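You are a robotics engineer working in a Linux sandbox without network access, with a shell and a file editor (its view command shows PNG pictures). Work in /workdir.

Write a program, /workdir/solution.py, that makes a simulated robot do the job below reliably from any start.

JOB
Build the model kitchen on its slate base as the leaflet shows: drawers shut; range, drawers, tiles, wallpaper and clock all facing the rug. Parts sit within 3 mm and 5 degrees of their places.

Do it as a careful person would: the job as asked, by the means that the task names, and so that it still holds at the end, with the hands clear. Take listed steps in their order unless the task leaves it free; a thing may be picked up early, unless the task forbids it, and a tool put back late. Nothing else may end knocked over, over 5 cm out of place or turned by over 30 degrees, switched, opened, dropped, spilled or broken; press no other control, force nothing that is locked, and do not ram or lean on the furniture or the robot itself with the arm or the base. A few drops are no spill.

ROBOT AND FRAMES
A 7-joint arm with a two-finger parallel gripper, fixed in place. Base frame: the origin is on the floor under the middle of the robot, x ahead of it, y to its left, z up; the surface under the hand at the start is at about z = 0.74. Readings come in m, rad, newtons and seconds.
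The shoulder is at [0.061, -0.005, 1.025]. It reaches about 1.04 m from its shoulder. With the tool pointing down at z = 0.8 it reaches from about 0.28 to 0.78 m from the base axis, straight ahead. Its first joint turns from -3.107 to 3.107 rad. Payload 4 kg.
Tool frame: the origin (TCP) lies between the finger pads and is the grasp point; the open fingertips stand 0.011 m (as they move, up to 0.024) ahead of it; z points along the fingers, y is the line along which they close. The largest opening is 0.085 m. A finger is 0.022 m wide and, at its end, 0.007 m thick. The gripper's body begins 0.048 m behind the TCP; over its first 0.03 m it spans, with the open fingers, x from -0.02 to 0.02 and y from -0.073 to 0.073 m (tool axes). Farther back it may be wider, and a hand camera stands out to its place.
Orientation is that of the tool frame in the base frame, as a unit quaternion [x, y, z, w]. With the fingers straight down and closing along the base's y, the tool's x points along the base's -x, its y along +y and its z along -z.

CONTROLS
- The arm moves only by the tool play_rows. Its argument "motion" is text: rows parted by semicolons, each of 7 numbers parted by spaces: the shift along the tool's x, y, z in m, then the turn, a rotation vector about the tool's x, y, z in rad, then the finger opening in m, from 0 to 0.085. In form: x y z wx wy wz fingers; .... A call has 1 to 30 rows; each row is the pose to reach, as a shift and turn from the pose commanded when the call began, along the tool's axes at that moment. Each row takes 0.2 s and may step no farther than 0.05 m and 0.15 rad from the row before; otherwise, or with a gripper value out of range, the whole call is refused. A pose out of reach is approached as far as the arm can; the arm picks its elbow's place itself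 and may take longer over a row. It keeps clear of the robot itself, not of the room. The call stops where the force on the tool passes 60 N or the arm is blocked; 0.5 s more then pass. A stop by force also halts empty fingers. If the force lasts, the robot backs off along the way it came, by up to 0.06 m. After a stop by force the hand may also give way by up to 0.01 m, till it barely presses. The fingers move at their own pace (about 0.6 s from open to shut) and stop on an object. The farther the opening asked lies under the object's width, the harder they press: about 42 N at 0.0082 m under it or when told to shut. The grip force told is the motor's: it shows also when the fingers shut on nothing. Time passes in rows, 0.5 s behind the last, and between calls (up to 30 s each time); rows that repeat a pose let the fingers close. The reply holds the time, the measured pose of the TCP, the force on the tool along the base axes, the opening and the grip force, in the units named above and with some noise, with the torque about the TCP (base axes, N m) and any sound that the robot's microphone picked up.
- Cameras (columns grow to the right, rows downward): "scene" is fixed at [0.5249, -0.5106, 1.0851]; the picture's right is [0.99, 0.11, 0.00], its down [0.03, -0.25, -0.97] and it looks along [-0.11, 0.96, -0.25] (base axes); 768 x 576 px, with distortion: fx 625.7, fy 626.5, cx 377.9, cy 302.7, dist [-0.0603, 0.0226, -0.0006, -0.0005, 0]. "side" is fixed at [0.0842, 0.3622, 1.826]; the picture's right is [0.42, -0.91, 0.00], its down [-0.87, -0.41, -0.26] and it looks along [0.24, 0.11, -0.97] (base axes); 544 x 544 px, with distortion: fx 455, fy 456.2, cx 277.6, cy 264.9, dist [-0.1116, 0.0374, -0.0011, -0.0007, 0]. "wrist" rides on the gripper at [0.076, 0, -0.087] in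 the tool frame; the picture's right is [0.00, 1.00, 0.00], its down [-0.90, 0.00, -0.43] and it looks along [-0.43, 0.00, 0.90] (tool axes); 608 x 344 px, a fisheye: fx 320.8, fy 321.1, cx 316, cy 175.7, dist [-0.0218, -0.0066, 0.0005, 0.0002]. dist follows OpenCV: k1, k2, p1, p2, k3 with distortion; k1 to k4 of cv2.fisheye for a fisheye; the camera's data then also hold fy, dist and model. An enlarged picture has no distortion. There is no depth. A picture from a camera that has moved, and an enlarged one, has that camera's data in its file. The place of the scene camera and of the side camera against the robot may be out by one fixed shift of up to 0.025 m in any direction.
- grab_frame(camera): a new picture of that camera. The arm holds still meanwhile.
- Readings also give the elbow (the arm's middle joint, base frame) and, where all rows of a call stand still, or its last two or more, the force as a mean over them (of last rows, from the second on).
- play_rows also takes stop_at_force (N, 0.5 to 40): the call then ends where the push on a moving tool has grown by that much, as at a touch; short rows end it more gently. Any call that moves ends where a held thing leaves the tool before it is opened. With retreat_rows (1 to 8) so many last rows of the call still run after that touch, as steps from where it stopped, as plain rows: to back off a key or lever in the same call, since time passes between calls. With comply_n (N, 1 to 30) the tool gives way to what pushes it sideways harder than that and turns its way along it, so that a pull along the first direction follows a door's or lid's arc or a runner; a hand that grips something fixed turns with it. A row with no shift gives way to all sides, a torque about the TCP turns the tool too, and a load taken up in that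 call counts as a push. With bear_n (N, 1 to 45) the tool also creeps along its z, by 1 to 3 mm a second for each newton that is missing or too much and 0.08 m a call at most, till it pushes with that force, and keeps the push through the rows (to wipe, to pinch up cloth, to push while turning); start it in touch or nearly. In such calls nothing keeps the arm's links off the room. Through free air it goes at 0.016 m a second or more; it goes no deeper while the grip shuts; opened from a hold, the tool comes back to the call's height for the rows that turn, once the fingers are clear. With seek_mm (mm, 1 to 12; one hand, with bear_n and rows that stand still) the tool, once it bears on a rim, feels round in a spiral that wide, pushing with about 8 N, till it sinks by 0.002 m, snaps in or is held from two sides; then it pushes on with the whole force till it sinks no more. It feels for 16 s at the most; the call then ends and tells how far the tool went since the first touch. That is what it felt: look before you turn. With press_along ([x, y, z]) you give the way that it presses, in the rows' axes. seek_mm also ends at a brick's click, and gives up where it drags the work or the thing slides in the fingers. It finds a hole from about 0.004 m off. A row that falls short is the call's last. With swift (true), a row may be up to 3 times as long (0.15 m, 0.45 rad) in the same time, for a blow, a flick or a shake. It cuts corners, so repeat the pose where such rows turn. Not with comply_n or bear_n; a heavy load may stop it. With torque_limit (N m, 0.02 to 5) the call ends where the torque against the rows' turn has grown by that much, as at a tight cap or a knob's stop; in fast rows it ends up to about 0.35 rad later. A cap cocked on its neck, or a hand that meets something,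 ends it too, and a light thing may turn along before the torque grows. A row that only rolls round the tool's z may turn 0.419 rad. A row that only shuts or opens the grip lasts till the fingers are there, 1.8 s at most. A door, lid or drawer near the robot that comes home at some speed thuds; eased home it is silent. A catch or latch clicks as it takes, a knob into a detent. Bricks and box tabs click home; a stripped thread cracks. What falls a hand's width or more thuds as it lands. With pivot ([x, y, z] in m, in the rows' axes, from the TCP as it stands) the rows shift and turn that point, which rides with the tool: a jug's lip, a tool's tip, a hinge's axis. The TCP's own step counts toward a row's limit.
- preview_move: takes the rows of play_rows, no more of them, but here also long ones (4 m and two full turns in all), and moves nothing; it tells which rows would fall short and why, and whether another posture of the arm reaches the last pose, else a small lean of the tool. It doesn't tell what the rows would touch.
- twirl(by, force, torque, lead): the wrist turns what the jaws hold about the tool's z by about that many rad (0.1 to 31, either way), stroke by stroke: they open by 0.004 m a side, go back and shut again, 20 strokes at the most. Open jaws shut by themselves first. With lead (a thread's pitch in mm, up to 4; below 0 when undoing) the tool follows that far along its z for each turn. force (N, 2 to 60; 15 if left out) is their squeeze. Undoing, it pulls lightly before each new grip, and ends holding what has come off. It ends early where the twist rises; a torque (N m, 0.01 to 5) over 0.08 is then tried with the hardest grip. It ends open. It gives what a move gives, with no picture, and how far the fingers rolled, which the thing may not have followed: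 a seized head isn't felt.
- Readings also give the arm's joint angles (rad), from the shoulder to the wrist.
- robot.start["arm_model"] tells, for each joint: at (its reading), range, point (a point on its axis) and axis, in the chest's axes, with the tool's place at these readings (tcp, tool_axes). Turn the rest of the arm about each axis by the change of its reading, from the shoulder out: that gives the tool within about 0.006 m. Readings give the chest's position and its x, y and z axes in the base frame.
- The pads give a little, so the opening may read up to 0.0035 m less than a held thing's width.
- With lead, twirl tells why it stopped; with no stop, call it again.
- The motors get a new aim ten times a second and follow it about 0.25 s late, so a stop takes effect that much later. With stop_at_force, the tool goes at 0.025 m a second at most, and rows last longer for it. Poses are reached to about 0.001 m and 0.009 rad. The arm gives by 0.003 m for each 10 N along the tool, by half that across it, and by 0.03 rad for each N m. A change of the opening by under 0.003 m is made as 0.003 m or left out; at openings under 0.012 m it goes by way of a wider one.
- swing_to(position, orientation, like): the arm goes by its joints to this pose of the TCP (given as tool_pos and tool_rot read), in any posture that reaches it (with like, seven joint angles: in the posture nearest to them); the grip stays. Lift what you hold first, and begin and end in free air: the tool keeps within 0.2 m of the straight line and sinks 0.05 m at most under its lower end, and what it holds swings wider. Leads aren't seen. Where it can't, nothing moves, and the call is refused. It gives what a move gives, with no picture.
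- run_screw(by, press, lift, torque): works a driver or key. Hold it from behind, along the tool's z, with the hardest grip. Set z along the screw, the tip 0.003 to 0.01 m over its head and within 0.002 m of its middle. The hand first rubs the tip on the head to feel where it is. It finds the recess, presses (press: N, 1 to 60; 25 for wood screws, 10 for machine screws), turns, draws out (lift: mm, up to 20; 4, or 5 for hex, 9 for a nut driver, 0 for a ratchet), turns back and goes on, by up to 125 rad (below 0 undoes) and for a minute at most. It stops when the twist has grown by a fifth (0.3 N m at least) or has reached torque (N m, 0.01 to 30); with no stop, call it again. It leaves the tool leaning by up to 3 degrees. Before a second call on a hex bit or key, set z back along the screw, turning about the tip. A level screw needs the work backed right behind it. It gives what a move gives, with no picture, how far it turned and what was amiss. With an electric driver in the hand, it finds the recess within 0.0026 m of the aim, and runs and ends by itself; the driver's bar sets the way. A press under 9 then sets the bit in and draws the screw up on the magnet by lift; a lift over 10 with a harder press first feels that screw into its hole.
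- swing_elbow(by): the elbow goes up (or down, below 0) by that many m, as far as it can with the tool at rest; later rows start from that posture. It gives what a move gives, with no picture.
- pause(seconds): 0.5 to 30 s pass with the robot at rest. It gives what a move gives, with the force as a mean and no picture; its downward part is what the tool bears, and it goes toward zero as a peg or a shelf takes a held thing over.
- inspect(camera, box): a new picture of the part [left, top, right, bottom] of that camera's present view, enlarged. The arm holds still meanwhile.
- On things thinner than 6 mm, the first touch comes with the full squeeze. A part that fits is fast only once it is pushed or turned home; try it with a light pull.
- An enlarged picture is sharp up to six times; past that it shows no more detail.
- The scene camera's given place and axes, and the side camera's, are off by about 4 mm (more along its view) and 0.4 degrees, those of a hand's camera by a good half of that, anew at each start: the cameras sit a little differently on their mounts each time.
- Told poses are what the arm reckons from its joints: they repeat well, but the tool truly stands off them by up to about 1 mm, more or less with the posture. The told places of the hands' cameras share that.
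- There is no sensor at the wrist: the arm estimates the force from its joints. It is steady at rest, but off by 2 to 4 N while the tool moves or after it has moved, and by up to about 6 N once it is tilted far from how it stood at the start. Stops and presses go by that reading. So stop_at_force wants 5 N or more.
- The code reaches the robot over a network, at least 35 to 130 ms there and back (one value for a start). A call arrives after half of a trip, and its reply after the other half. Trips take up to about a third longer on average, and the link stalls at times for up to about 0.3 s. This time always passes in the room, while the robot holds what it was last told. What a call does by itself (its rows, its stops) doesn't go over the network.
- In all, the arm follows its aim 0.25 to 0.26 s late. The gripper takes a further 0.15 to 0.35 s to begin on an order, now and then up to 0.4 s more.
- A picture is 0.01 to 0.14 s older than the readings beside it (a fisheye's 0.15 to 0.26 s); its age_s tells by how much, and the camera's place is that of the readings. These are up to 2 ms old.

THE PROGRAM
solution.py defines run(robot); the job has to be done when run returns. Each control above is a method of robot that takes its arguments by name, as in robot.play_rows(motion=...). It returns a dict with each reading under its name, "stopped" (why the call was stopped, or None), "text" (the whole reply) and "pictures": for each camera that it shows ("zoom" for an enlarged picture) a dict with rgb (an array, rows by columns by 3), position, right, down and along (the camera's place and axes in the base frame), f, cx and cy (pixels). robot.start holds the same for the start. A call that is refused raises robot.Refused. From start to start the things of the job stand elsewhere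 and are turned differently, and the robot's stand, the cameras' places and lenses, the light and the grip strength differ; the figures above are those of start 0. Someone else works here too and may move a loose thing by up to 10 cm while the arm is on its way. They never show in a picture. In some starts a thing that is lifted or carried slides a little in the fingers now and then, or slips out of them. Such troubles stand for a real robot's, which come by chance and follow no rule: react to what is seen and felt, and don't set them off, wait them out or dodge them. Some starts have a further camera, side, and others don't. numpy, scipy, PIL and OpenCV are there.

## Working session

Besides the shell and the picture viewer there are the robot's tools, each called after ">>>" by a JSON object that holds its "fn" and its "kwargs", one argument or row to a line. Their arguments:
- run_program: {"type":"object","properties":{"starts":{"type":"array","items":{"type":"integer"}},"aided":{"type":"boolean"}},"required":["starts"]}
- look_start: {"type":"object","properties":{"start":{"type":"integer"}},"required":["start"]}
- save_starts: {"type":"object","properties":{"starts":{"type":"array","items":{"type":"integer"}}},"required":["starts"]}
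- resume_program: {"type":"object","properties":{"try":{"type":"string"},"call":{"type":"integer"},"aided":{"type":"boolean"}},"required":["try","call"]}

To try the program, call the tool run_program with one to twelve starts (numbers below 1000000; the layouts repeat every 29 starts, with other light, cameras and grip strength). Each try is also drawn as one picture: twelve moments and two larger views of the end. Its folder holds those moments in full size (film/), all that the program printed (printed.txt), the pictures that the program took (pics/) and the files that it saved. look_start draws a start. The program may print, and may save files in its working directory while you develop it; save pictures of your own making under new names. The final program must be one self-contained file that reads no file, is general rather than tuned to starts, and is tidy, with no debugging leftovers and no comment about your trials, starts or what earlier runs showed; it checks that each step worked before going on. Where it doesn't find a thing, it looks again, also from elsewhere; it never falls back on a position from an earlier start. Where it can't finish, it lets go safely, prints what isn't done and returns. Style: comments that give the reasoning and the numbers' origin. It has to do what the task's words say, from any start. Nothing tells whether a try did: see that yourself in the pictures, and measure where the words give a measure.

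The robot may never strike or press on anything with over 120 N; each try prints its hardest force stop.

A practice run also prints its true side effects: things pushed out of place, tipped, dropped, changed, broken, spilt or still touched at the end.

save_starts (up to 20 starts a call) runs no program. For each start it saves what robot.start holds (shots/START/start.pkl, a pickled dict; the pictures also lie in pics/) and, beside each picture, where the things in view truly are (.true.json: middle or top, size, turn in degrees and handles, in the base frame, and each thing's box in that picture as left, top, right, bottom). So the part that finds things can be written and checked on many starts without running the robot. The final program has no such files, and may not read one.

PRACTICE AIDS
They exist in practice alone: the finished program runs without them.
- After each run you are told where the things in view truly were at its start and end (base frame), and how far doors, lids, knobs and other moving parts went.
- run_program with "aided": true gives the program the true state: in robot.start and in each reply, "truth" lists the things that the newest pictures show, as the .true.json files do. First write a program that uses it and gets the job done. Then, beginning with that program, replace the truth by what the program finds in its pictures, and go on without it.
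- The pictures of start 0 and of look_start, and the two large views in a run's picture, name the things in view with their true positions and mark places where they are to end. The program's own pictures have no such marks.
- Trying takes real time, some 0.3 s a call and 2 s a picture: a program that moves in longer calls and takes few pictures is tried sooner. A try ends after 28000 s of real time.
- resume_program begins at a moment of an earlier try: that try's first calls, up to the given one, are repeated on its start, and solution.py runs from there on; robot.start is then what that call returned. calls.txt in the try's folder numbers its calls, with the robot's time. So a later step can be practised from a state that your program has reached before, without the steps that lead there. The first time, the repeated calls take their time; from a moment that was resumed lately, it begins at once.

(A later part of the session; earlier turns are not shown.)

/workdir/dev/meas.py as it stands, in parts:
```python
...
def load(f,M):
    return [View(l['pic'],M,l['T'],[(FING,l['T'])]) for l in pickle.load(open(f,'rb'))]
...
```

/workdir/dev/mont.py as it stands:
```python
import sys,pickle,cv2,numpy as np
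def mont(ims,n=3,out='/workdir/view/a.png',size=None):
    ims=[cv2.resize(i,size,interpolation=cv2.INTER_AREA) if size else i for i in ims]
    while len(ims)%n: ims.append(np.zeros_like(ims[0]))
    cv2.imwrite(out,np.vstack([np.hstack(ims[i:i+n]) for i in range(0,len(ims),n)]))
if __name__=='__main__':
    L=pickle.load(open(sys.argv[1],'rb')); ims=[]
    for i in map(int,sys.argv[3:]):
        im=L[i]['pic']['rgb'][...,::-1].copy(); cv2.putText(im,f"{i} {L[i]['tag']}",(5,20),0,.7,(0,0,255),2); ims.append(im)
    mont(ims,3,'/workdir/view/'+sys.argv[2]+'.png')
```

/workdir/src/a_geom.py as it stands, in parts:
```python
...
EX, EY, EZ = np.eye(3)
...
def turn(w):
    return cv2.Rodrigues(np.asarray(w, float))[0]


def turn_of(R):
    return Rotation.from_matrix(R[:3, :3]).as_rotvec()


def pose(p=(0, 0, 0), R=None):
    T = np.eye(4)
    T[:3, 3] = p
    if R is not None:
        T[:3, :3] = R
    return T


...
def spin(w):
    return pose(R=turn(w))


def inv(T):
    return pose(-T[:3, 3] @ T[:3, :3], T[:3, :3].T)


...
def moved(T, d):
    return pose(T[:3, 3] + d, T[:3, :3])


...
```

View /workdir/view/a.png

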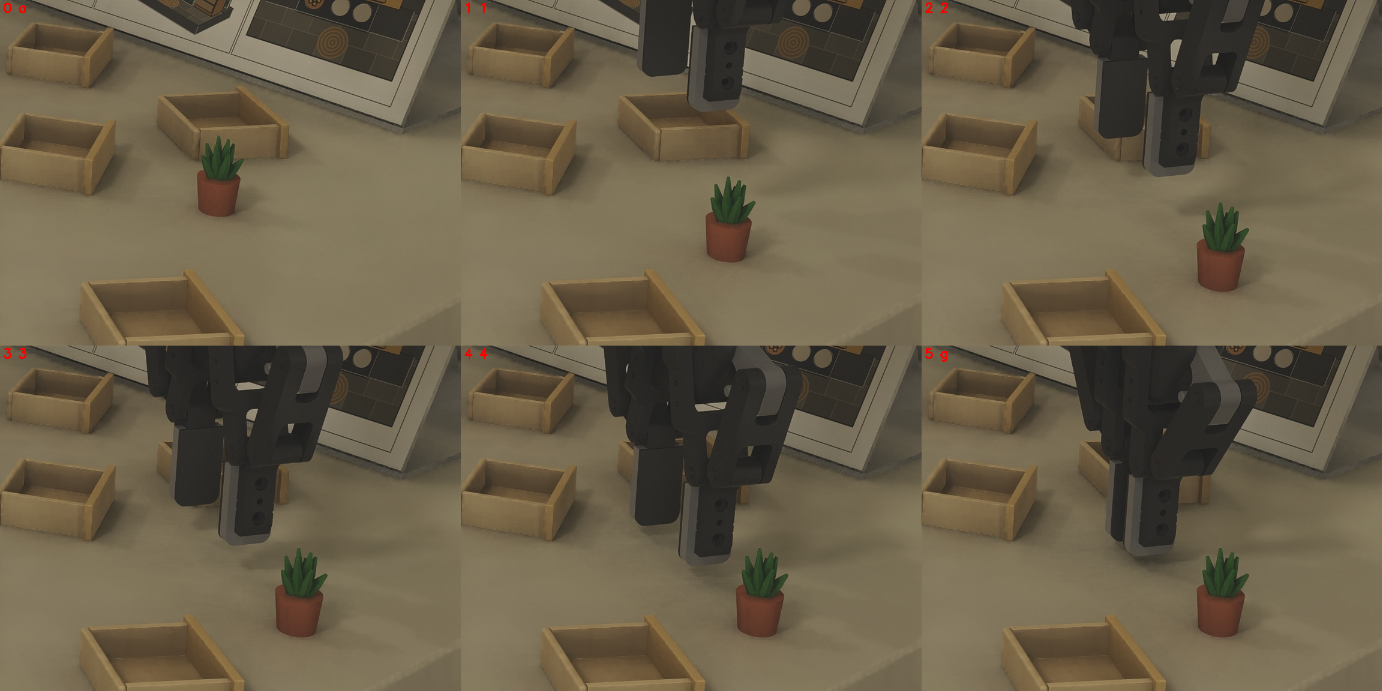

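```bash
cd /workdir
python - <<'EOF'
import pickle,numpy as np
np.set_printoptions(precision=3,suppress=True,linewidth=200)
for s in (0,1,5,10,21,27):
    d=pickle.load(open(f'/workdir/shots/{s}/start.pkl','rb'))
    print(s,d['chest position'],np.array(d['chest axes'])[0],d['tool_pos'],d['tool_rot'],d['joint angles'],d['arm_model']['point'][1], list(d['pictures']))
print(d['arm_model'])
EOF
cat > /workdir/solution.py <<'EOF'
exec(open('/workdir/src/a_geom.py').read())
LOG=open('log.txt','w')
def log(*a): print(*a,file=LOG,flush=True)
np.set_printoptions(precision=2,suppress=True,linewidth=200)
def run(robot):
    tp=lambda r: pose(r['tool_pos'],Rotation.from_quat(r['tool_rot']).as_matrix())
    S=dict(aim=tp(robot.start),r=robot.start)
    def go(T,step=0.03,hold=0,**kw):
        D=inv(S['aim'])@T; w=turn_of(D); n=int(max(1,np.ceil(np.linalg.norm(D[:3,3])/step),np.ceil(np.linalg.norm(w)/.12)))
        rows=[' '.join('%.6f'%v for v in [*(D[:3,3]*i/n),*(w*i/n),.085]) for i in list(range(1,n+1))+[n]*hold]
        S['r']=robot.play_rows(motion=';'.join(rows),**kw); S['aim']=T
    def err(T=None):
        T=S['aim'] if T is None else T; A=tp(S['r']); return np.r_[(A[:3,3]-T[:3,3])*1e3,turn_of(A@inv(T))*1e3]
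    D=np.diag([1.,-1,-1]); rng=np.random.default_rng(0)
    go(pose([.4,.4,1.02],turn(EZ*1.9)@D))
    for k in range(6):
        T=pose([.38+.03*rng.normal(),.42+.03*rng.normal(),.9],turn(EZ*(.8+.6*rng.normal()))@D)
        go(moved(T,[0,0,.05])); go(T,.01); log(k,'land',err())
        for s in (.5,.5,1,2,4): S['r']=robot.pause(seconds=s); log('  pause',s,err(),S['r']['joint angles'])
    log('holds')
    for k in range(3):
        go(moved(T,[0,0,.03])); go(T,.01,hold=10); log(k,'land',err())
    log('slow descent')
    for k in range(12):
        go(moved(T,[0,0,-.002*k]),.0005); log(k,err())
    log('stop_at_force descent')
    for k in range(6):
        go(moved(T,[0,0,-.024-.004*k]),.001,stop_at_force=8); log(k,err(),S['r']['time_s'],S['r']['wrist_force'])
    log('lateral')
    T=S['aim']
    for k in range(10):
        go(moved(T,[.0004*k,0,0])); log(k,err(T))
    log('yaw')
    T=S['aim']
    for k in list(range(8))+list(range(8,-1,-1)):
        go(T@spin(EZ*.003*k)); log(k,err(T))
EOF
```

```text
0 [-0.0002, 0.0001, 1.0247] [ 1. -0.  0.] [0.4817, 0.2509, 1.0231] [0.0, 1.0, 0.0, 0.0] [0.262, 0.496, -0.452, 1.332, 0.215, 1.363, 2.431] [0.0614, -0.0052, 0.0] ['scene', 'wrist', 'side']
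1 [-0.0002, -0.0, 1.0247] [ 1. -0.  0.] [0.4273, 0.1706, 1.0285] [0.0, 1.0, 0.0, 0.001] [-0.056, 0.319, -0.658, 1.607, 0.201, 1.283, 2.506] [0.0597, -0.0054, 0.0] ['scene', 'wrist', 'side']
5 [0.0, 0.0002, 1.0248] [ 1. -0.  0.] [0.0574, 0.4346, 1.0364] [0.002, 1.0, 0.002, -0.001] [1.562, 0.312, -0.016, 1.515, 0.003, 1.311, 1.562] [0.0654, -0.0001, 0.0] ['scene', 'wrist', 'side']
10 [0.0001, -0.0001, 1.0247] [1. 0. 0.] [0.511, -0.0547, 1.0543] [0.0, 1.0, 0.0, 0.0] [0.257, 0.375, 0.567, 1.414, -0.201, 1.41, -2.833] [0.0614, -0.0052, 0.0] ['scene', 'wrist', 'side']
21 [0.0001, -0.0001, 1.0247] [1. 0. 0.] [0.1378, 0.4387, 1.0602] [0.0, 1.0, 0.0, -0.001] [1.335, 0.332, -0.079, 1.412, 0.024, 1.4, 1.726] [0.0652, -0.0013, 0.0] ['scene', 'wrist', 'side']
27 [-0.0, -0.0001, 1.0249] [1. 0. 0.] [0.2795, 0.3653, 0.9915] [0.0, 1.0, 0.0, 0.0] [1.005, 0.33, -0.028, 1.639, 0.01, 1.171, 2.107] [0.0645, -0.0029, 0.0] ['scene', 'wrist', 'side']
{'at': [1.00566, 0.33057, -0.02827, 1.63869, 0.00977, 1.17181, 2.10574], 'range': [[-3.05433, 3.05433], [-2.19911, 2.19911], [-3.05433, 3.05433], [0.03491, 2.53073], [-3.05433, 3.05433], [-2.04204, 2.04204], [-3.05433, 3.05433]], 'point': [[0.06, 0.0, -0.1284], [0.0645, -0.0029, 0.0], [0.1065, 0.0514, 0.199], [0.1376, 0.1123, 0.398], [0.23, 0.2809, 0.3173], [0.2796, 0.365, 0.2762], [0.2794, 0.3652, 0.1087]], 'axis': [[0.0, 0.0, 1.0], [-0.8445, 0.5355, 0.0], [-0.1738, -0.2741, -0.9459], [-0.8585, 0.5127, 0.0092], [-0.4696, -0.7932, 0.3879], [-0.8605, 0.5095, 0.0002], [-0.0002, -0.0007, 1.0]], 'slides': [False, False, False, False, False, False, False], 'tcp': [0.2795, 0.3653, -0.0333], 'tool_axes': [[-1.0, -0.0004, -0.0002], [-0.0004, 1.0, 0.0007], [0.0002, 0.0007, -1.0]]}
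```

>>> {"fn": "run_program", "kwargs": {
  "starts": [0]
}}

```text
start 0: the program ran to its end; ended at 148 s after 94 calls; force stops 0; side effects: none; picture: runs/010_start0/film.png
truly, at the start (base frame, m): model range middle [0.253, 0.615, 0.778], turned -35.0 degrees; model hotplate lid middle [0.015, 0.649, 0.746], turned 38.0 degrees; model hotplate lid middle [0.074, 0.616, 0.746], turned 36.0 degrees; model scone board middle [0.518, 0.253, 0.749], turned -68.0 degrees; model unit carcass middle [0.241, 0.397, 0.776], turned -46.0 degrees; model worktop middle [0.138, 0.57, 0.744], turned -47.0 degrees; model drawer middle [0.59, 0.284, 0.749], turned 74.0 degrees; model drawer middle [0.618, 0.111, 0.749], turned 102.0 degrees; model drawer middle [0.42, 0.243, 0.749], turned 126.0 degrees; model unit carcass middle [0.111, 0.703, 0.776], turned -15.0 degrees; model worktop middle [0.187, 0.502, 0.744], turned -49.0 degrees; model drawer middle [0.349, 0.29, 0.749], turned 132.0 degrees; model drawer middle [0.674, 0.328, 0.749], turned 104.0 degrees; model drawer middle [0.602, 0.428, 0.749], turned 71.0 degrees; model tile panel middle [0.332, 0.76, 0.81], turned -26.0 degrees; model wallpaper wall middle [0.351, 0.8, 0.843], turned -26.0 degrees
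truly, at the end (base frame, m): model range middle [0.253, 0.615, 0.778], turned -35.0 degrees; model hotplate lid middle [0.015, 0.649, 0.746], turned 38.0 degrees; model hotplate lid middle [0.074, 0.616, 0.746], turned 36.0 degrees; model scone board middle [0.518, 0.253, 0.749], turned -68.0 degrees; model unit carcass middle [0.241, 0.397, 0.776], turned -46.0 degrees; model worktop middle [0.138, 0.57, 0.744], turned -47.0 degrees; model drawer middle [0.59, 0.284, 0.749], turned 74.0 degrees; model drawer middle [0.618, 0.111, 0.749], turned 102.0 degrees; model drawer middle [0.42, 0.243, 0.749], turned 126.0 degrees; model unit carcass middle [0.111, 0.703, 0.776], turned -15.0 degrees; model worktop middle [0.187, 0.502, 0.744], turned -49.0 degrees; model drawer middle [0.349, 0.29, 0.749], turned 132.0 degrees; model drawer middle [0.674, 0.328, 0.749], turned 104.0 degrees; model drawer middle [0.602, 0.428, 0.749], turned 71.0 degrees; model tile panel middle [0.332, 0.76, 0.81], turned -26.0 degrees; model wallpaper wall middle [0.351, 0.8, 0.843], turned -26.0 degrees
```

```bash
cd /workdir && cat runs/010_start0/log.txt
```

```text
0 land [-0.37 -0.24 -0.3  -0.57  4.43  3.95]
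  pause 0.5 [-0.27 -0.04  0.2  -0.57  4.43  3.95] [0.874, 0.646, -0.051, 1.429, 0.031, 1.07, 0.257]
  pause 0.5 [-0.27 -0.04  0.1  -0.57  4.43  3.95] [0.874, 0.646, -0.051, 1.429, 0.031, 1.07, 0.257]
  pause 1 [-0.27 -0.04  0.2  -0.57  4.43  3.95] [0.874, 0.646, -0.051, 1.429, 0.031, 1.07, 0.257]
  pause 2 [-0.27 -0.04  0.1  -0.57  4.43  3.95] [0.874, 0.646, -0.051, 1.429, 0.031, 1.07, 0.257]
  pause 4 [-0.27 -0.04  0.2  -0.57  4.43  3.95] [0.874, 0.646, -0.051, 1.429, 0.031, 1.07, 0.257]
1 land [-0.25 -0.33 -0.7   0.77  2.72  5.21]
  pause 0.5 [-0.15 -0.13 -0.2   1.75  0.97  5.21] [0.902, 0.62, 0.014, 1.477, -0.01, 1.044, 0.138]
  pause 0.5 [-0.15 -0.13 -0.3   1.75  0.97  5.21] [0.902, 0.62, 0.014, 1.477, -0.01, 1.044, 0.138]
  pause 1 [-0.15 -0.13 -0.3   1.75  0.97  5.21] [0.902, 0.62, 0.014, 1.477, -0.01, 1.044, 0.138]
  pause 2 [-0.15 -0.13 -0.3   1.75  0.97  5.21] [0.902, 0.62, 0.014, 1.477, -0.01, 1.044, 0.138]
  pause 4 [-0.15 -0.13 -0.3   1.75  0.97  5.21] [0.902, 0.62, 0.014, 1.477, -0.01, 1.044, 0.138]
2 land [ 0.08  0.09 -0.9   0.38 -1.96  0.56]
  pause 0.5 [-0.02  0.09  0.    2.72 -3.55  0.56] [0.977, 0.745, 0.162, 1.239, -0.12, 1.164, -0.431]
  pause 0.5 [-0.02  0.09 -0.2   2.34 -1.59  0.56] [0.977, 0.745, 0.162, 1.239, -0.12, 1.164, -0.431]
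  pause 1 [-0.02  0.09 -0.1   2.72 -3.55  0.56] [0.977, 0.745, 0.162, 1.239, -0.12, 1.164, -0.431]
  pause 2 [-0.02 -0.01 -0.1   2.34 -1.59  0.56] [0.977, 0.745, 0.162, 1.239, -0.12, 1.164, -0.431]
  pause 4 [-0.02  0.09 -0.1   2.72 -3.55  0.56] [0.977, 0.745, 0.162, 1.239, -0.12, 1.164, -0.431]
3 land [ 0.06 -0.1  -0.4   0.8  -1.83 -1.35]
  pause 0.5 [-0.04 -0.1   0.    0.8  -1.83 -1.35] [0.981, 0.565, 0.038, 1.58, -0.023, 0.997, -0.112]
  pause 0.5 [-0.04 -0.1  -0.1   0.8  -1.83 -1.35] [0.981, 0.565, 0.038, 1.578, -0.023, 0.997, -0.112]
  pause 1 [-0.04 -0.1   0.    0.8  -1.83 -1.35] [0.981, 0.565, 0.038, 1.578, -0.023, 0.997, -0.112]
  pause 2 [ 0.06 -0.1   0.    0.8  -1.83 -1.35] [0.981, 0.565, 0.038, 1.578, -0.023, 0.997, -0.112]
  pause 4 [-0.04 -0.1   0.    0.8  -1.83 -1.35] [0.981, 0.565, 0.038, 1.58, -0.023, 0.997, -0.112]
4 land [-0.25  0.06  0.    2.1  -3.94  1.53]
  pause 0.5 [-0.25  0.06  0.1   4.1  -3.89  1.53] [1.176, 0.553, 0.232, 1.614, -0.143, 0.988, -0.843]
  pause 0.5 [-0.15  0.06  0.    4.1  -3.89  1.53] [1.176, 0.553, 0.232, 1.614, -0.143, 0.988, -0.843]
  pause 1 [-0.15  0.06  0.    4.1  -3.89  1.53] [1.176, 0.553, 0.232, 1.614, -0.143, 0.988, -0.843]
  pause 2 [-0.15  0.06  0.    4.1  -3.89  1.53] [1.176, 0.553, 0.232, 1.614, -0.143, 0.988, -0.843]
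  pause 4 [-0.25  0.06  0.    4.1  -3.89  1.53] [1.176, 0.553, 0.232, 1.614, -0.143, 0.988, -0.843]
5 land [-0.53 -0.07 -0.4  -1.31 -2.51 -0.87]
  pause 0.5 [-0.43  0.03  0.1  -1.31 -2.51 -0.87] [1.005, 0.586, 0.113, 1.541, -0.072, 1.016, -0.264]
  pause 0.5 [-0.43  0.03  0.   -1.31 -2.51 -0.87] [1.005, 0.586, 0.113, 1.539, -0.072, 1.016, -0.264]
  pause 1 [-0.43  0.03  0.   -1.31 -2.51 -0.87] [1.005, 0.586, 0.113, 1.539, -0.072, 1.016, -0.264]
  pause 2 [-0.43  0.03  0.   -1.31 -2.51 -0.87] [1.005, 0.586, 0.113, 1.539, -0.072, 1.016, -0.264]
  pause 4 [-0.43  0.03  0.   -1.31 -2.51 -0.87] [1.005, 0.586, 0.113, 1.541, -0.072, 1.016, -0.264]
holds
0 land [-0.13  0.43 -0.1  -1.31 -2.51 -0.87]
1 land [-0.13 -0.07 -0.4  -1.31 -2.51 -0.87]
2 land [ 0.17  0.03  0.1  -1.31 -2.51 -0.87]
slow descent
0 [ 0.17  0.03  0.1  -1.31 -2.51 -0.87]
1 [ 0.27  0.03 -0.5  -1.31 -2.51 -0.87]
2 [ 0.27  0.03 -0.3  -1.31 -2.51 -0.87]
3 [ 0.27  0.03 -0.5  -1.31 -2.51 -0.87]
4 [ 0.27  0.03 -0.5  -1.31 -2.51 -0.87]
5 [ 0.07 -0.07 -0.7  -1.31 -2.51 -0.87]
6 [ 0.07 -0.17 -0.6  -1.31 -2.51 -0.87]
7 [-0.13 -0.07  0.3  -1.31 -2.51 -0.87]
8 [-0.03  0.03  0.1  -1.31 -2.51 -0.87]
9 [ 0.07 -0.17  0.2  -1.31 -2.51 -0.87]
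10 [-0.13 -0.27  0.   -1.31 -2.51 -0.87]
11 [-0.13 -0.37 -0.2  -1.31 -2.51 -0.87]
stop_at_force descent
0 [ 0.07 -0.47 -0.1  -1.31 -2.51 -0.87] 119.8 [-0.2, 0.3, -1.1]
1 [ 0.17 -0.27 -0.6  -1.31 -2.51 -0.87] 121.3 [-0.1, -1.1, -1.6]
2 [ 0.37 -0.17 -0.2  -1.31 -2.51 -0.87] 122.9 [0.2, 0.9, -0.4]
3 [-0.23 -0.27  0.2  -1.31 -2.51 -0.87] 124.5 [0.8, 0.5, 0.2]
4 [ 0.07 -0.07 -0.4  -1.31 -2.51 -0.87] 126.0 [0.4, 0.3, -0.7]
5 [ 0.07 -0.27 -0.6  -1.31 -2.51 -0.87] 127.6 [0.3, -0.3, 0.5]
lateral
0 [ 0.07 -0.27 -0.4  -1.31 -2.51 -0.87]
1 [ 0.17 -0.27 -0.3  -1.31 -2.51 -0.87]
2 [ 0.07 -0.27 -0.4  -1.31 -2.51 -0.87]
3 [ 0.97 -0.07 -0.7  -1.31 -2.51 -0.87]
4 [ 0.87 -0.07 -0.7  -1.31 -2.51 -0.87]
5 [ 2.07  0.23  0.    1.2  -3.82 -0.87]
6 [ 1.97  0.03 -0.3  -1.31 -2.51 -0.87]
7 [ 2.07  0.03 -0.2  -1.31 -2.51 -0.87]
8 [ 3.37  0.33 -0.1  -1.31 -2.51 -0.87]
9 [ 3.27  0.23 -0.3  -1.31 -2.51 -0.87]
yaw
0 [-0.23  0.33 -0.2  -1.31 -2.51 -0.87]
1 [-0.23  0.33 -0.2  -1.31 -2.51 -0.87]
2 [-0.23  0.33 -0.2  -1.31 -2.51 -0.87]
3 [-0.33  0.33 -0.2  -1.31 -2.51 -9.1 ]
4 [-0.33  0.33 -0.2  -1.31 -2.51 -9.1 ]
5 [-0.33  0.33 -0.2  -1.31 -2.51 -9.1 ]
6 [ -0.33   0.33  -0.2   -1.31  -2.51 -19.84]
7 [ -0.23   0.33  -0.2   -1.31  -2.51 -19.84]
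8 [ -0.23   0.33  -0.2   -1.31  -2.51 -19.84]
7 [ -0.23   0.33  -0.2   -1.31  -2.51 -19.84]
6 [ -0.23   0.33  -0.2   -1.31  -2.51 -19.84]
5 [ -0.23   0.33  -0.2   -1.31  -2.51 -19.84]
4 [-0.23  0.33 -0.2   0.6  -1.91 -9.1 ]
3 [-0.23  0.33 -0.2   0.6  -1.91 -9.1 ]
2 [-0.23  0.33 -0.2   0.6  -1.91 -9.1 ]
1 [-0.23  0.33 -0.2  -1.31 -2.51 -2.78]
0 [-0.23  0.33 -0.2  -1.31 -2.51 -0.87]
```

```bash
cd /workdir && python - <<'EOF'
s=open('/workdir/solution.py').read().split("    for k in range(6):\n        T=pose")[0]
s+='''
    for k in range(3):
        T=pose([.38+.03*rng.normal(),.42+.03*rng.normal(),.92],turn(EZ*(.8+.6*rng.normal()))@D)
        go(T,hold=2); log(k,'land',err())
        for w in ([0,0,.012],[0,0,-.012],[0,0,.018],[0,0,-.018],[0,0,.024],[0,0,-.024],[0,0,.05],[0,0,-.05],[0,0,.11],[.024,0,0],[-.024,0,0],[0,.024,0],[0,-.024,0],[.05,.05,0]):
            go(T@spin(w)); go(T,hold=2); log(' ',w,err())
'''
open('/workdir/solution.py','w').write(s)
EOF
```

```text
(no output)
```

>>> {"fn": "run_program", "kwargs": {
  "starts": [0]
}}

```text
start 0: the program ran to its end; ended at 89 s after 88 calls; force stops 0; side effects: none; picture: runs/011_start0/film.png
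truly, at the start (base frame, m): model range middle [0.253, 0.615, 0.778], turned -35.0 degrees; model hotplate lid middle [0.015, 0.649, 0.746], turned 38.0 degrees; model hotplate lid middle [0.074, 0.616, 0.746], turned 36.0 degrees; model scone board middle [0.518, 0.253, 0.749], turned -68.0 degrees; model unit carcass middle [0.241, 0.397, 0.776], turned -46.0 degrees; model worktop middle [0.138, 0.57, 0.744], turned -47.0 degrees; model drawer middle [0.59, 0.284, 0.749], turned 74.0 degrees; model drawer middle [0.618, 0.111, 0.749], turned 102.0 degrees; model drawer middle [0.42, 0.243, 0.749], turned 126.0 degrees; model unit carcass middle [0.111, 0.703, 0.776], turned -15.0 degrees; model worktop middle [0.187, 0.502, 0.744], turned -49.0 degrees; model drawer middle [0.349, 0.29, 0.749], turned 132.0 degrees; model drawer middle [0.674, 0.328, 0.749], turned 104.0 degrees; model drawer middle [0.602, 0.428, 0.749], turned 71.0 degrees; model tile panel middle [0.332, 0.76, 0.81], turned -26.0 degrees; model wallpaper wall middle [0.351, 0.8, 0.843], turned -26.0 degrees
truly, at the end (base frame, m): model range middle [0.253, 0.615, 0.778], turned -35.0 degrees; model hotplate lid middle [0.015, 0.649, 0.746], turned 38.0 degrees; model hotplate lid middle [0.074, 0.616, 0.746], turned 36.0 degrees; model scone board middle [0.518, 0.253, 0.749], turned -68.0 degrees; model unit carcass middle [0.241, 0.397, 0.776], turned -46.0 degrees; model worktop middle [0.138, 0.57, 0.744], turned -47.0 degrees; model drawer middle [0.59, 0.284, 0.749], turned 74.0 degrees; model drawer middle [0.618, 0.111, 0.749], turned 102.0 degrees; model drawer middle [0.42, 0.243, 0.749], turned 126.0 degrees; model unit carcass middle [0.111, 0.703, 0.776], turned -15.0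 degrees; model worktop middle [0.187, 0.502, 0.744], turned -49.0 degrees; model drawer middle [0.349, 0.29, 0.749], turned 132.0 degrees; model drawer middle [0.674, 0.328, 0.749], turned 104.0 degrees; model drawer middle [0.602, 0.428, 0.749], turned 71.0 degrees; model tile panel middle [0.332, 0.76, 0.81], turned -26.0 degrees; model wallpaper wall middle [0.351, 0.8, 0.843], turned -26.0 degrees
```

```bash
cd /workdir && cat runs/011_start0/log.txt
```

```text
0 land [-0.77  0.26 -1.   -1.12  1.66 -0.48]
  [0, 0, 0.012] [-0.47  0.16 -1.   -2.78  0.54 -0.48]
  [0, 0, -0.012] [-0.47  0.26 -1.   -1.12  1.66 -0.48]
  [0, 0, 0.018] [-0.07  0.46 -0.7  -1.12  1.66 -3.26]
  [0, 0, -0.018] [ 0.03  0.46 -0.7  -2.78  0.54 -0.48]
  [0, 0, 0.024] [ 0.03  0.36 -0.7  -1.12  1.66 -0.48]
  [0, 0, -0.024] [ 0.13  0.06 -0.2   0.    0.   -0.48]
  [0, 0, 0.05] [ 0.03  0.06  0.    0.    0.   -3.26]
  [0, 0, -0.05] [ 0.33 -0.14 -0.5  -2.78  0.54 -0.48]
  [0, 0, 0.11] [-0.17 -0.04 -0.8  -1.12  1.66 -0.48]
  [0.024, 0, 0] [-0.17 -0.04  0.2  -1.12  1.66 -0.48]
  [-0.024, 0, 0] [ 0.03 -0.34  0.   -2.2  -3.89 -2.14]
  [0, 0.024, 0] [-0.17  0.16 -0.5  -1.12  1.66 -0.48]
  [0, -0.024, 0] [ 0.03 -0.14 -0.1  -1.12  1.66 -0.48]
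  [0.05, 0.05, 0] [ 0.33  0.06 -0.2   1.66  1.12 -0.48]
1 land [0.45 0.07 0.2  1.75 0.97 0.74]
  [0, 0, 0.012] [ 0.45 -0.03  0.1   1.75  0.97  2.48]
  [0, 0, -0.012] [ 0.45 -0.03  0.    1.75  0.97  0.74]
  [0, 0, 0.018] [ 0.45 -0.03  0.    1.75  0.97  0.74]
  [0, 0, -0.018] [ 0.45 -0.03  0.    1.75  0.97  0.74]
  [0, 0, 0.024] [ 0.45 -0.03  0.    1.75  0.97  0.74]
  [0, 0, -0.024] [ 0.45 -0.03  0.   -0.97  1.75  0.74]
  [0, 0, 0.05] [ 0.35 -0.03  0.    1.75  0.97  0.74]
  [0, 0, -0.05] [ 0.25 -0.03  0.    1.75  0.97 -1.98]
  [0, 0, 0.11] [-0.05 -0.43 -0.7   0.    0.   -1.98]
  [0.024, 0, 0] [-0.15  0.07 -0.3  -0.97  1.75 -1.98]
  [-0.024, 0, 0] [-0.05  0.27  0.1  -0.97  1.75 -1.98]
  [0, 0.024, 0] [-0.25 -0.03 -0.4  -0.97  1.75 -1.98]
  [0, -0.024, 0] [-0.25  0.07 -0.2   0.    0.   -1.98]
  [0.05, 0.05, 0] [-0.35  0.27 -0.1   0.    0.   -1.98]
2 land [0.08 0.29 0.1  1.59 2.34 0.56]
  [0, 0, 0.012] [0.18 0.29 0.   1.59 2.34 0.56]
  [0, 0, -0.012] [0.18 0.29 0.   1.59 2.34 0.56]
  [0, 0, 0.018] [0.28 0.29 0.   1.59 2.34 0.56]
  [0, 0, -0.018] [0.28 0.29 0.   1.59 2.34 0.56]
  [0, 0, 0.024] [-0.32  0.49 -0.6   1.59  2.34 -1.41]
  [0, 0, -0.024] [-0.22 -0.11  0.3   1.59  2.34  0.56]
  [0, 0, 0.05] [ 0.08 -0.11  0.    1.59  2.34 -1.41]
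  [0, 0, -0.05] [-0.22 -0.01 -0.1   1.59  2.34  0.56]
  [0, 0, 0.11] [-0.22 -0.01 -0.2   1.59  2.34 -1.41]
  [0.024, 0, 0] [ 0.08  0.09  0.1  -0.75  3.93  0.56]
  [-0.024, 0, 0] [ 0.18  0.49 -0.4  -3.55 -2.72 -1.41]
  [0, 0.024, 0] [ 0.18  0.39 -0.3  -3.55 -2.72  0.56]
  [0, -0.024, 0] [-0.22  0.19  0.1  -2.72  3.55 -1.41]
  [0.05, 0.05, 0] [-0.02  0.09 -0.3   0.    0.   -1.41]
```

```bash
cd /workdir
python - <<'EOF'
import pickle,json,glob,numpy as np,cv2,sys
sys.path.insert(0,'/workdir/dev')
from mont import mont
np.set_printoptions(precision=2,suppress=True,linewidth=200)
ims=[]
for s in range(29):
    d=pickle.load(open(f'/workdir/shots/{s}/start.pkl','rb'))
    th={}
    for f in glob.glob(f'/workdir/shots/{s}/pics/*.true.json'):
        for t in json.load(open(f))['things']: th[(t['name'],*t['centre'])]=t
    P=np.array([k[1:3] for k in th])-[.06,0]; az=np.degrees(np.arctan2(P[:,1],P[:,0]))
    sc=d['pictures']['scene']; c=sc['position']+sc['along']*(0.74-sc['position'][2])/sc['along'][2]
    tp=np.array(d['tool_pos'][:2])-[.06,0]
    out=[]
    for k,t in th.items():
        if 'panel' in k[0] or 'wall' in k[0]:
            y=np.radians(t['yaw']); p=np.array(k[1:3])-[.06,0]; out+=[round(p@[-np.sin(y),np.cos(y)],2),round(p@[np.cos(y),np.sin(y)],2)]
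    print(s,len(th),'az',round(az.min()),round(az.max()),'tool',round(np.degrees(np.arctan2(tp[1],tp[0]))),'scene',sc['position'],'hit',round(np.degrees(np.arctan2(c[1],c[0]-.06))),round(np.hypot(c[0]-.06,c[1]),2),'panel d,along',*out,'side' in d['pictures'])
    im=sc['rgb'][...,::-1].copy(); cv2.putText(im,str(s),(5,40),0,1.5,(0,0,255),3); ims.append(im)
mont(ims[1:21],5,size=(384,288))
EOF
```

```text
0 16 az 11 94 tool 31 scene [ 0.52 -0.51  1.09] hit 69 0.86 panel d,along 0.8 -0.09 0.85 -0.09 True
1 16 az -4 87 tool 25 scene [ 0.95 -0.51  1.25] hit 44 0.43 panel d,along 0.58 -0.13 0.62 -0.13 True
2 16 az 1 86 tool 45 scene [ 1.08 -0.77  1.31] hit 64 0.62 panel d,along 0.62 -0.27 0.66 -0.27 True
3 16 az 5 92 tool 42 scene [-0.9   0.65  1.21] hit 30 0.88 panel d,along 0.72 -0.21 0.76 -0.21 True
4 16 az 8 80 tool 57 scene [ 0.9  -0.37  1.17] hit 53 0.59 panel d,along 0.68 -0.22 0.73 -0.22 True
5 16 az 9 88 tool 90 scene [ 0.79 -0.83  1.17] hit 76 0.82 panel d,along 0.62 -0.27 0.67 -0.27 True
6 16 az 11 93 tool 22 scene [-0.63  0.46  1.14] hit 41 0.83 panel d,along 0.78 -0.14 0.82 -0.14 True
7 16 az 9 100 tool 104 scene [ 0.57 -0.42  1.21] hit 70 0.53 panel d,along 0.6 -0.36 0.64 -0.36 True
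8 16 az 20 96 tool 92 scene [ 0.28 -0.43  1.24] hit 62 0.64 panel d,along 0.74 -0.22 0.79 -0.22 True
9 16 az 14 103 tool 40 scene [ 0.39 -0.45  1.15] hit 67 0.76 panel d,along 0.65 -0.36 0.69 -0.36 True
10 16 az -47 56 tool -7 scene [-0.06 -1.12  1.28] hit 20 0.59 panel d,along 0.49 -0.35 0.53 -0.35 True
11 16 az 3 93 tool 7 scene [-0.83  0.67  1.44] hit 42 0.68 panel d,along 0.65 -0.43 0.69 -0.43 True
12 16 az 2 89 tool 65 scene [ 0.72 -0.81  1.15] hit 67 0.82 panel d,along 0.66 -0.23 0.71 -0.23 True
13 16 az 10 92 tool 69 scene [ 0.61 -0.46  1.09] hit 71 0.7 panel d,along 0.64 -0.31 0.69 -0.31 True
14 16 az 11 89 tool 83 scene [ 0.65 -0.41  1.21] hit 57 0.66 panel d,along 0.59 -0.51 0.64 -0.51 True
15 16 az -11 77 tool 49 scene [ 0.91 -0.47  1.24] hit 35 0.53 panel d,along 0.54 -0.21 0.58 -0.21 True
16 16 az 14 96 tool 62 scene [ 0.88 -0.26  1.13] hit 75 0.6 panel d,along 0.71 -0.38 0.76 -0.38 True
17 16 az 19 99 tool 23 scene [-0.6   0.53  1.25] hit 54 0.6 panel d,along 0.51 -0.57 0.55 -0.57 True
18 16 az 13 94 tool 30 scene [-0.59  0.54  1.06] hit 36 0.91 panel d,along 0.62 -0.46 0.67 -0.46 True
19 16 az 10 103 tool 33 scene [ 0.62 -0.68  1.4 ] hit 72 0.57 panel d,along 0.55 -0.38 0.59 -0.38 True
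20 16 az 7 92 tool 86 scene [-0.5   0.5   1.13] hit 39 0.68 panel d,along 0.57 -0.3 0.61 -0.3 True
21 16 az -13 65 tool 80 scene [ 0.22 -0.6   1.16] hit 39 0.67 panel d,along 0.71 -0.29 0.76 -0.29 True
22 16 az 24 100 tool 99 scene [-0.5   0.88  1.15] hit 48 0.61 panel d,along 0.67 -0.4 0.72 -0.4 True
23 16 az -10 76 tool 2 scene [-0.33  0.4   1.14] hit 26 0.71 panel d,along 0.6 -0.01 0.65 -0.01 True
24 16 az -3 95 tool 43 scene [ 0.54 -0.84  1.36] hit 52 0.62 panel d,along 0.57 -0.2 0.62 -0.2 True
25 16 az 11 85 tool 87 scene [-0.43  0.5   1.17] hit 41 0.72 panel d,along 0.72 -0.21 0.76 -0.21 True
26 16 az 15 85 tool 20 scene [ 0.39 -0.45  1.18] hit 59 0.71 panel d,along 0.65 -0.29 0.69 -0.29 True
27 16 az -28 57 tool 59 scene [ 0.37 -0.73  1.09] hit 38 0.61 panel d,along 0.61 -0.38 0.66 -0.38 True
28 16 az 14 95 tool 15 scene [-0.5   0.7   1.13] hit 49 0.73 panel d,along 0.79 -0.25 0.83 -0.25 True
```

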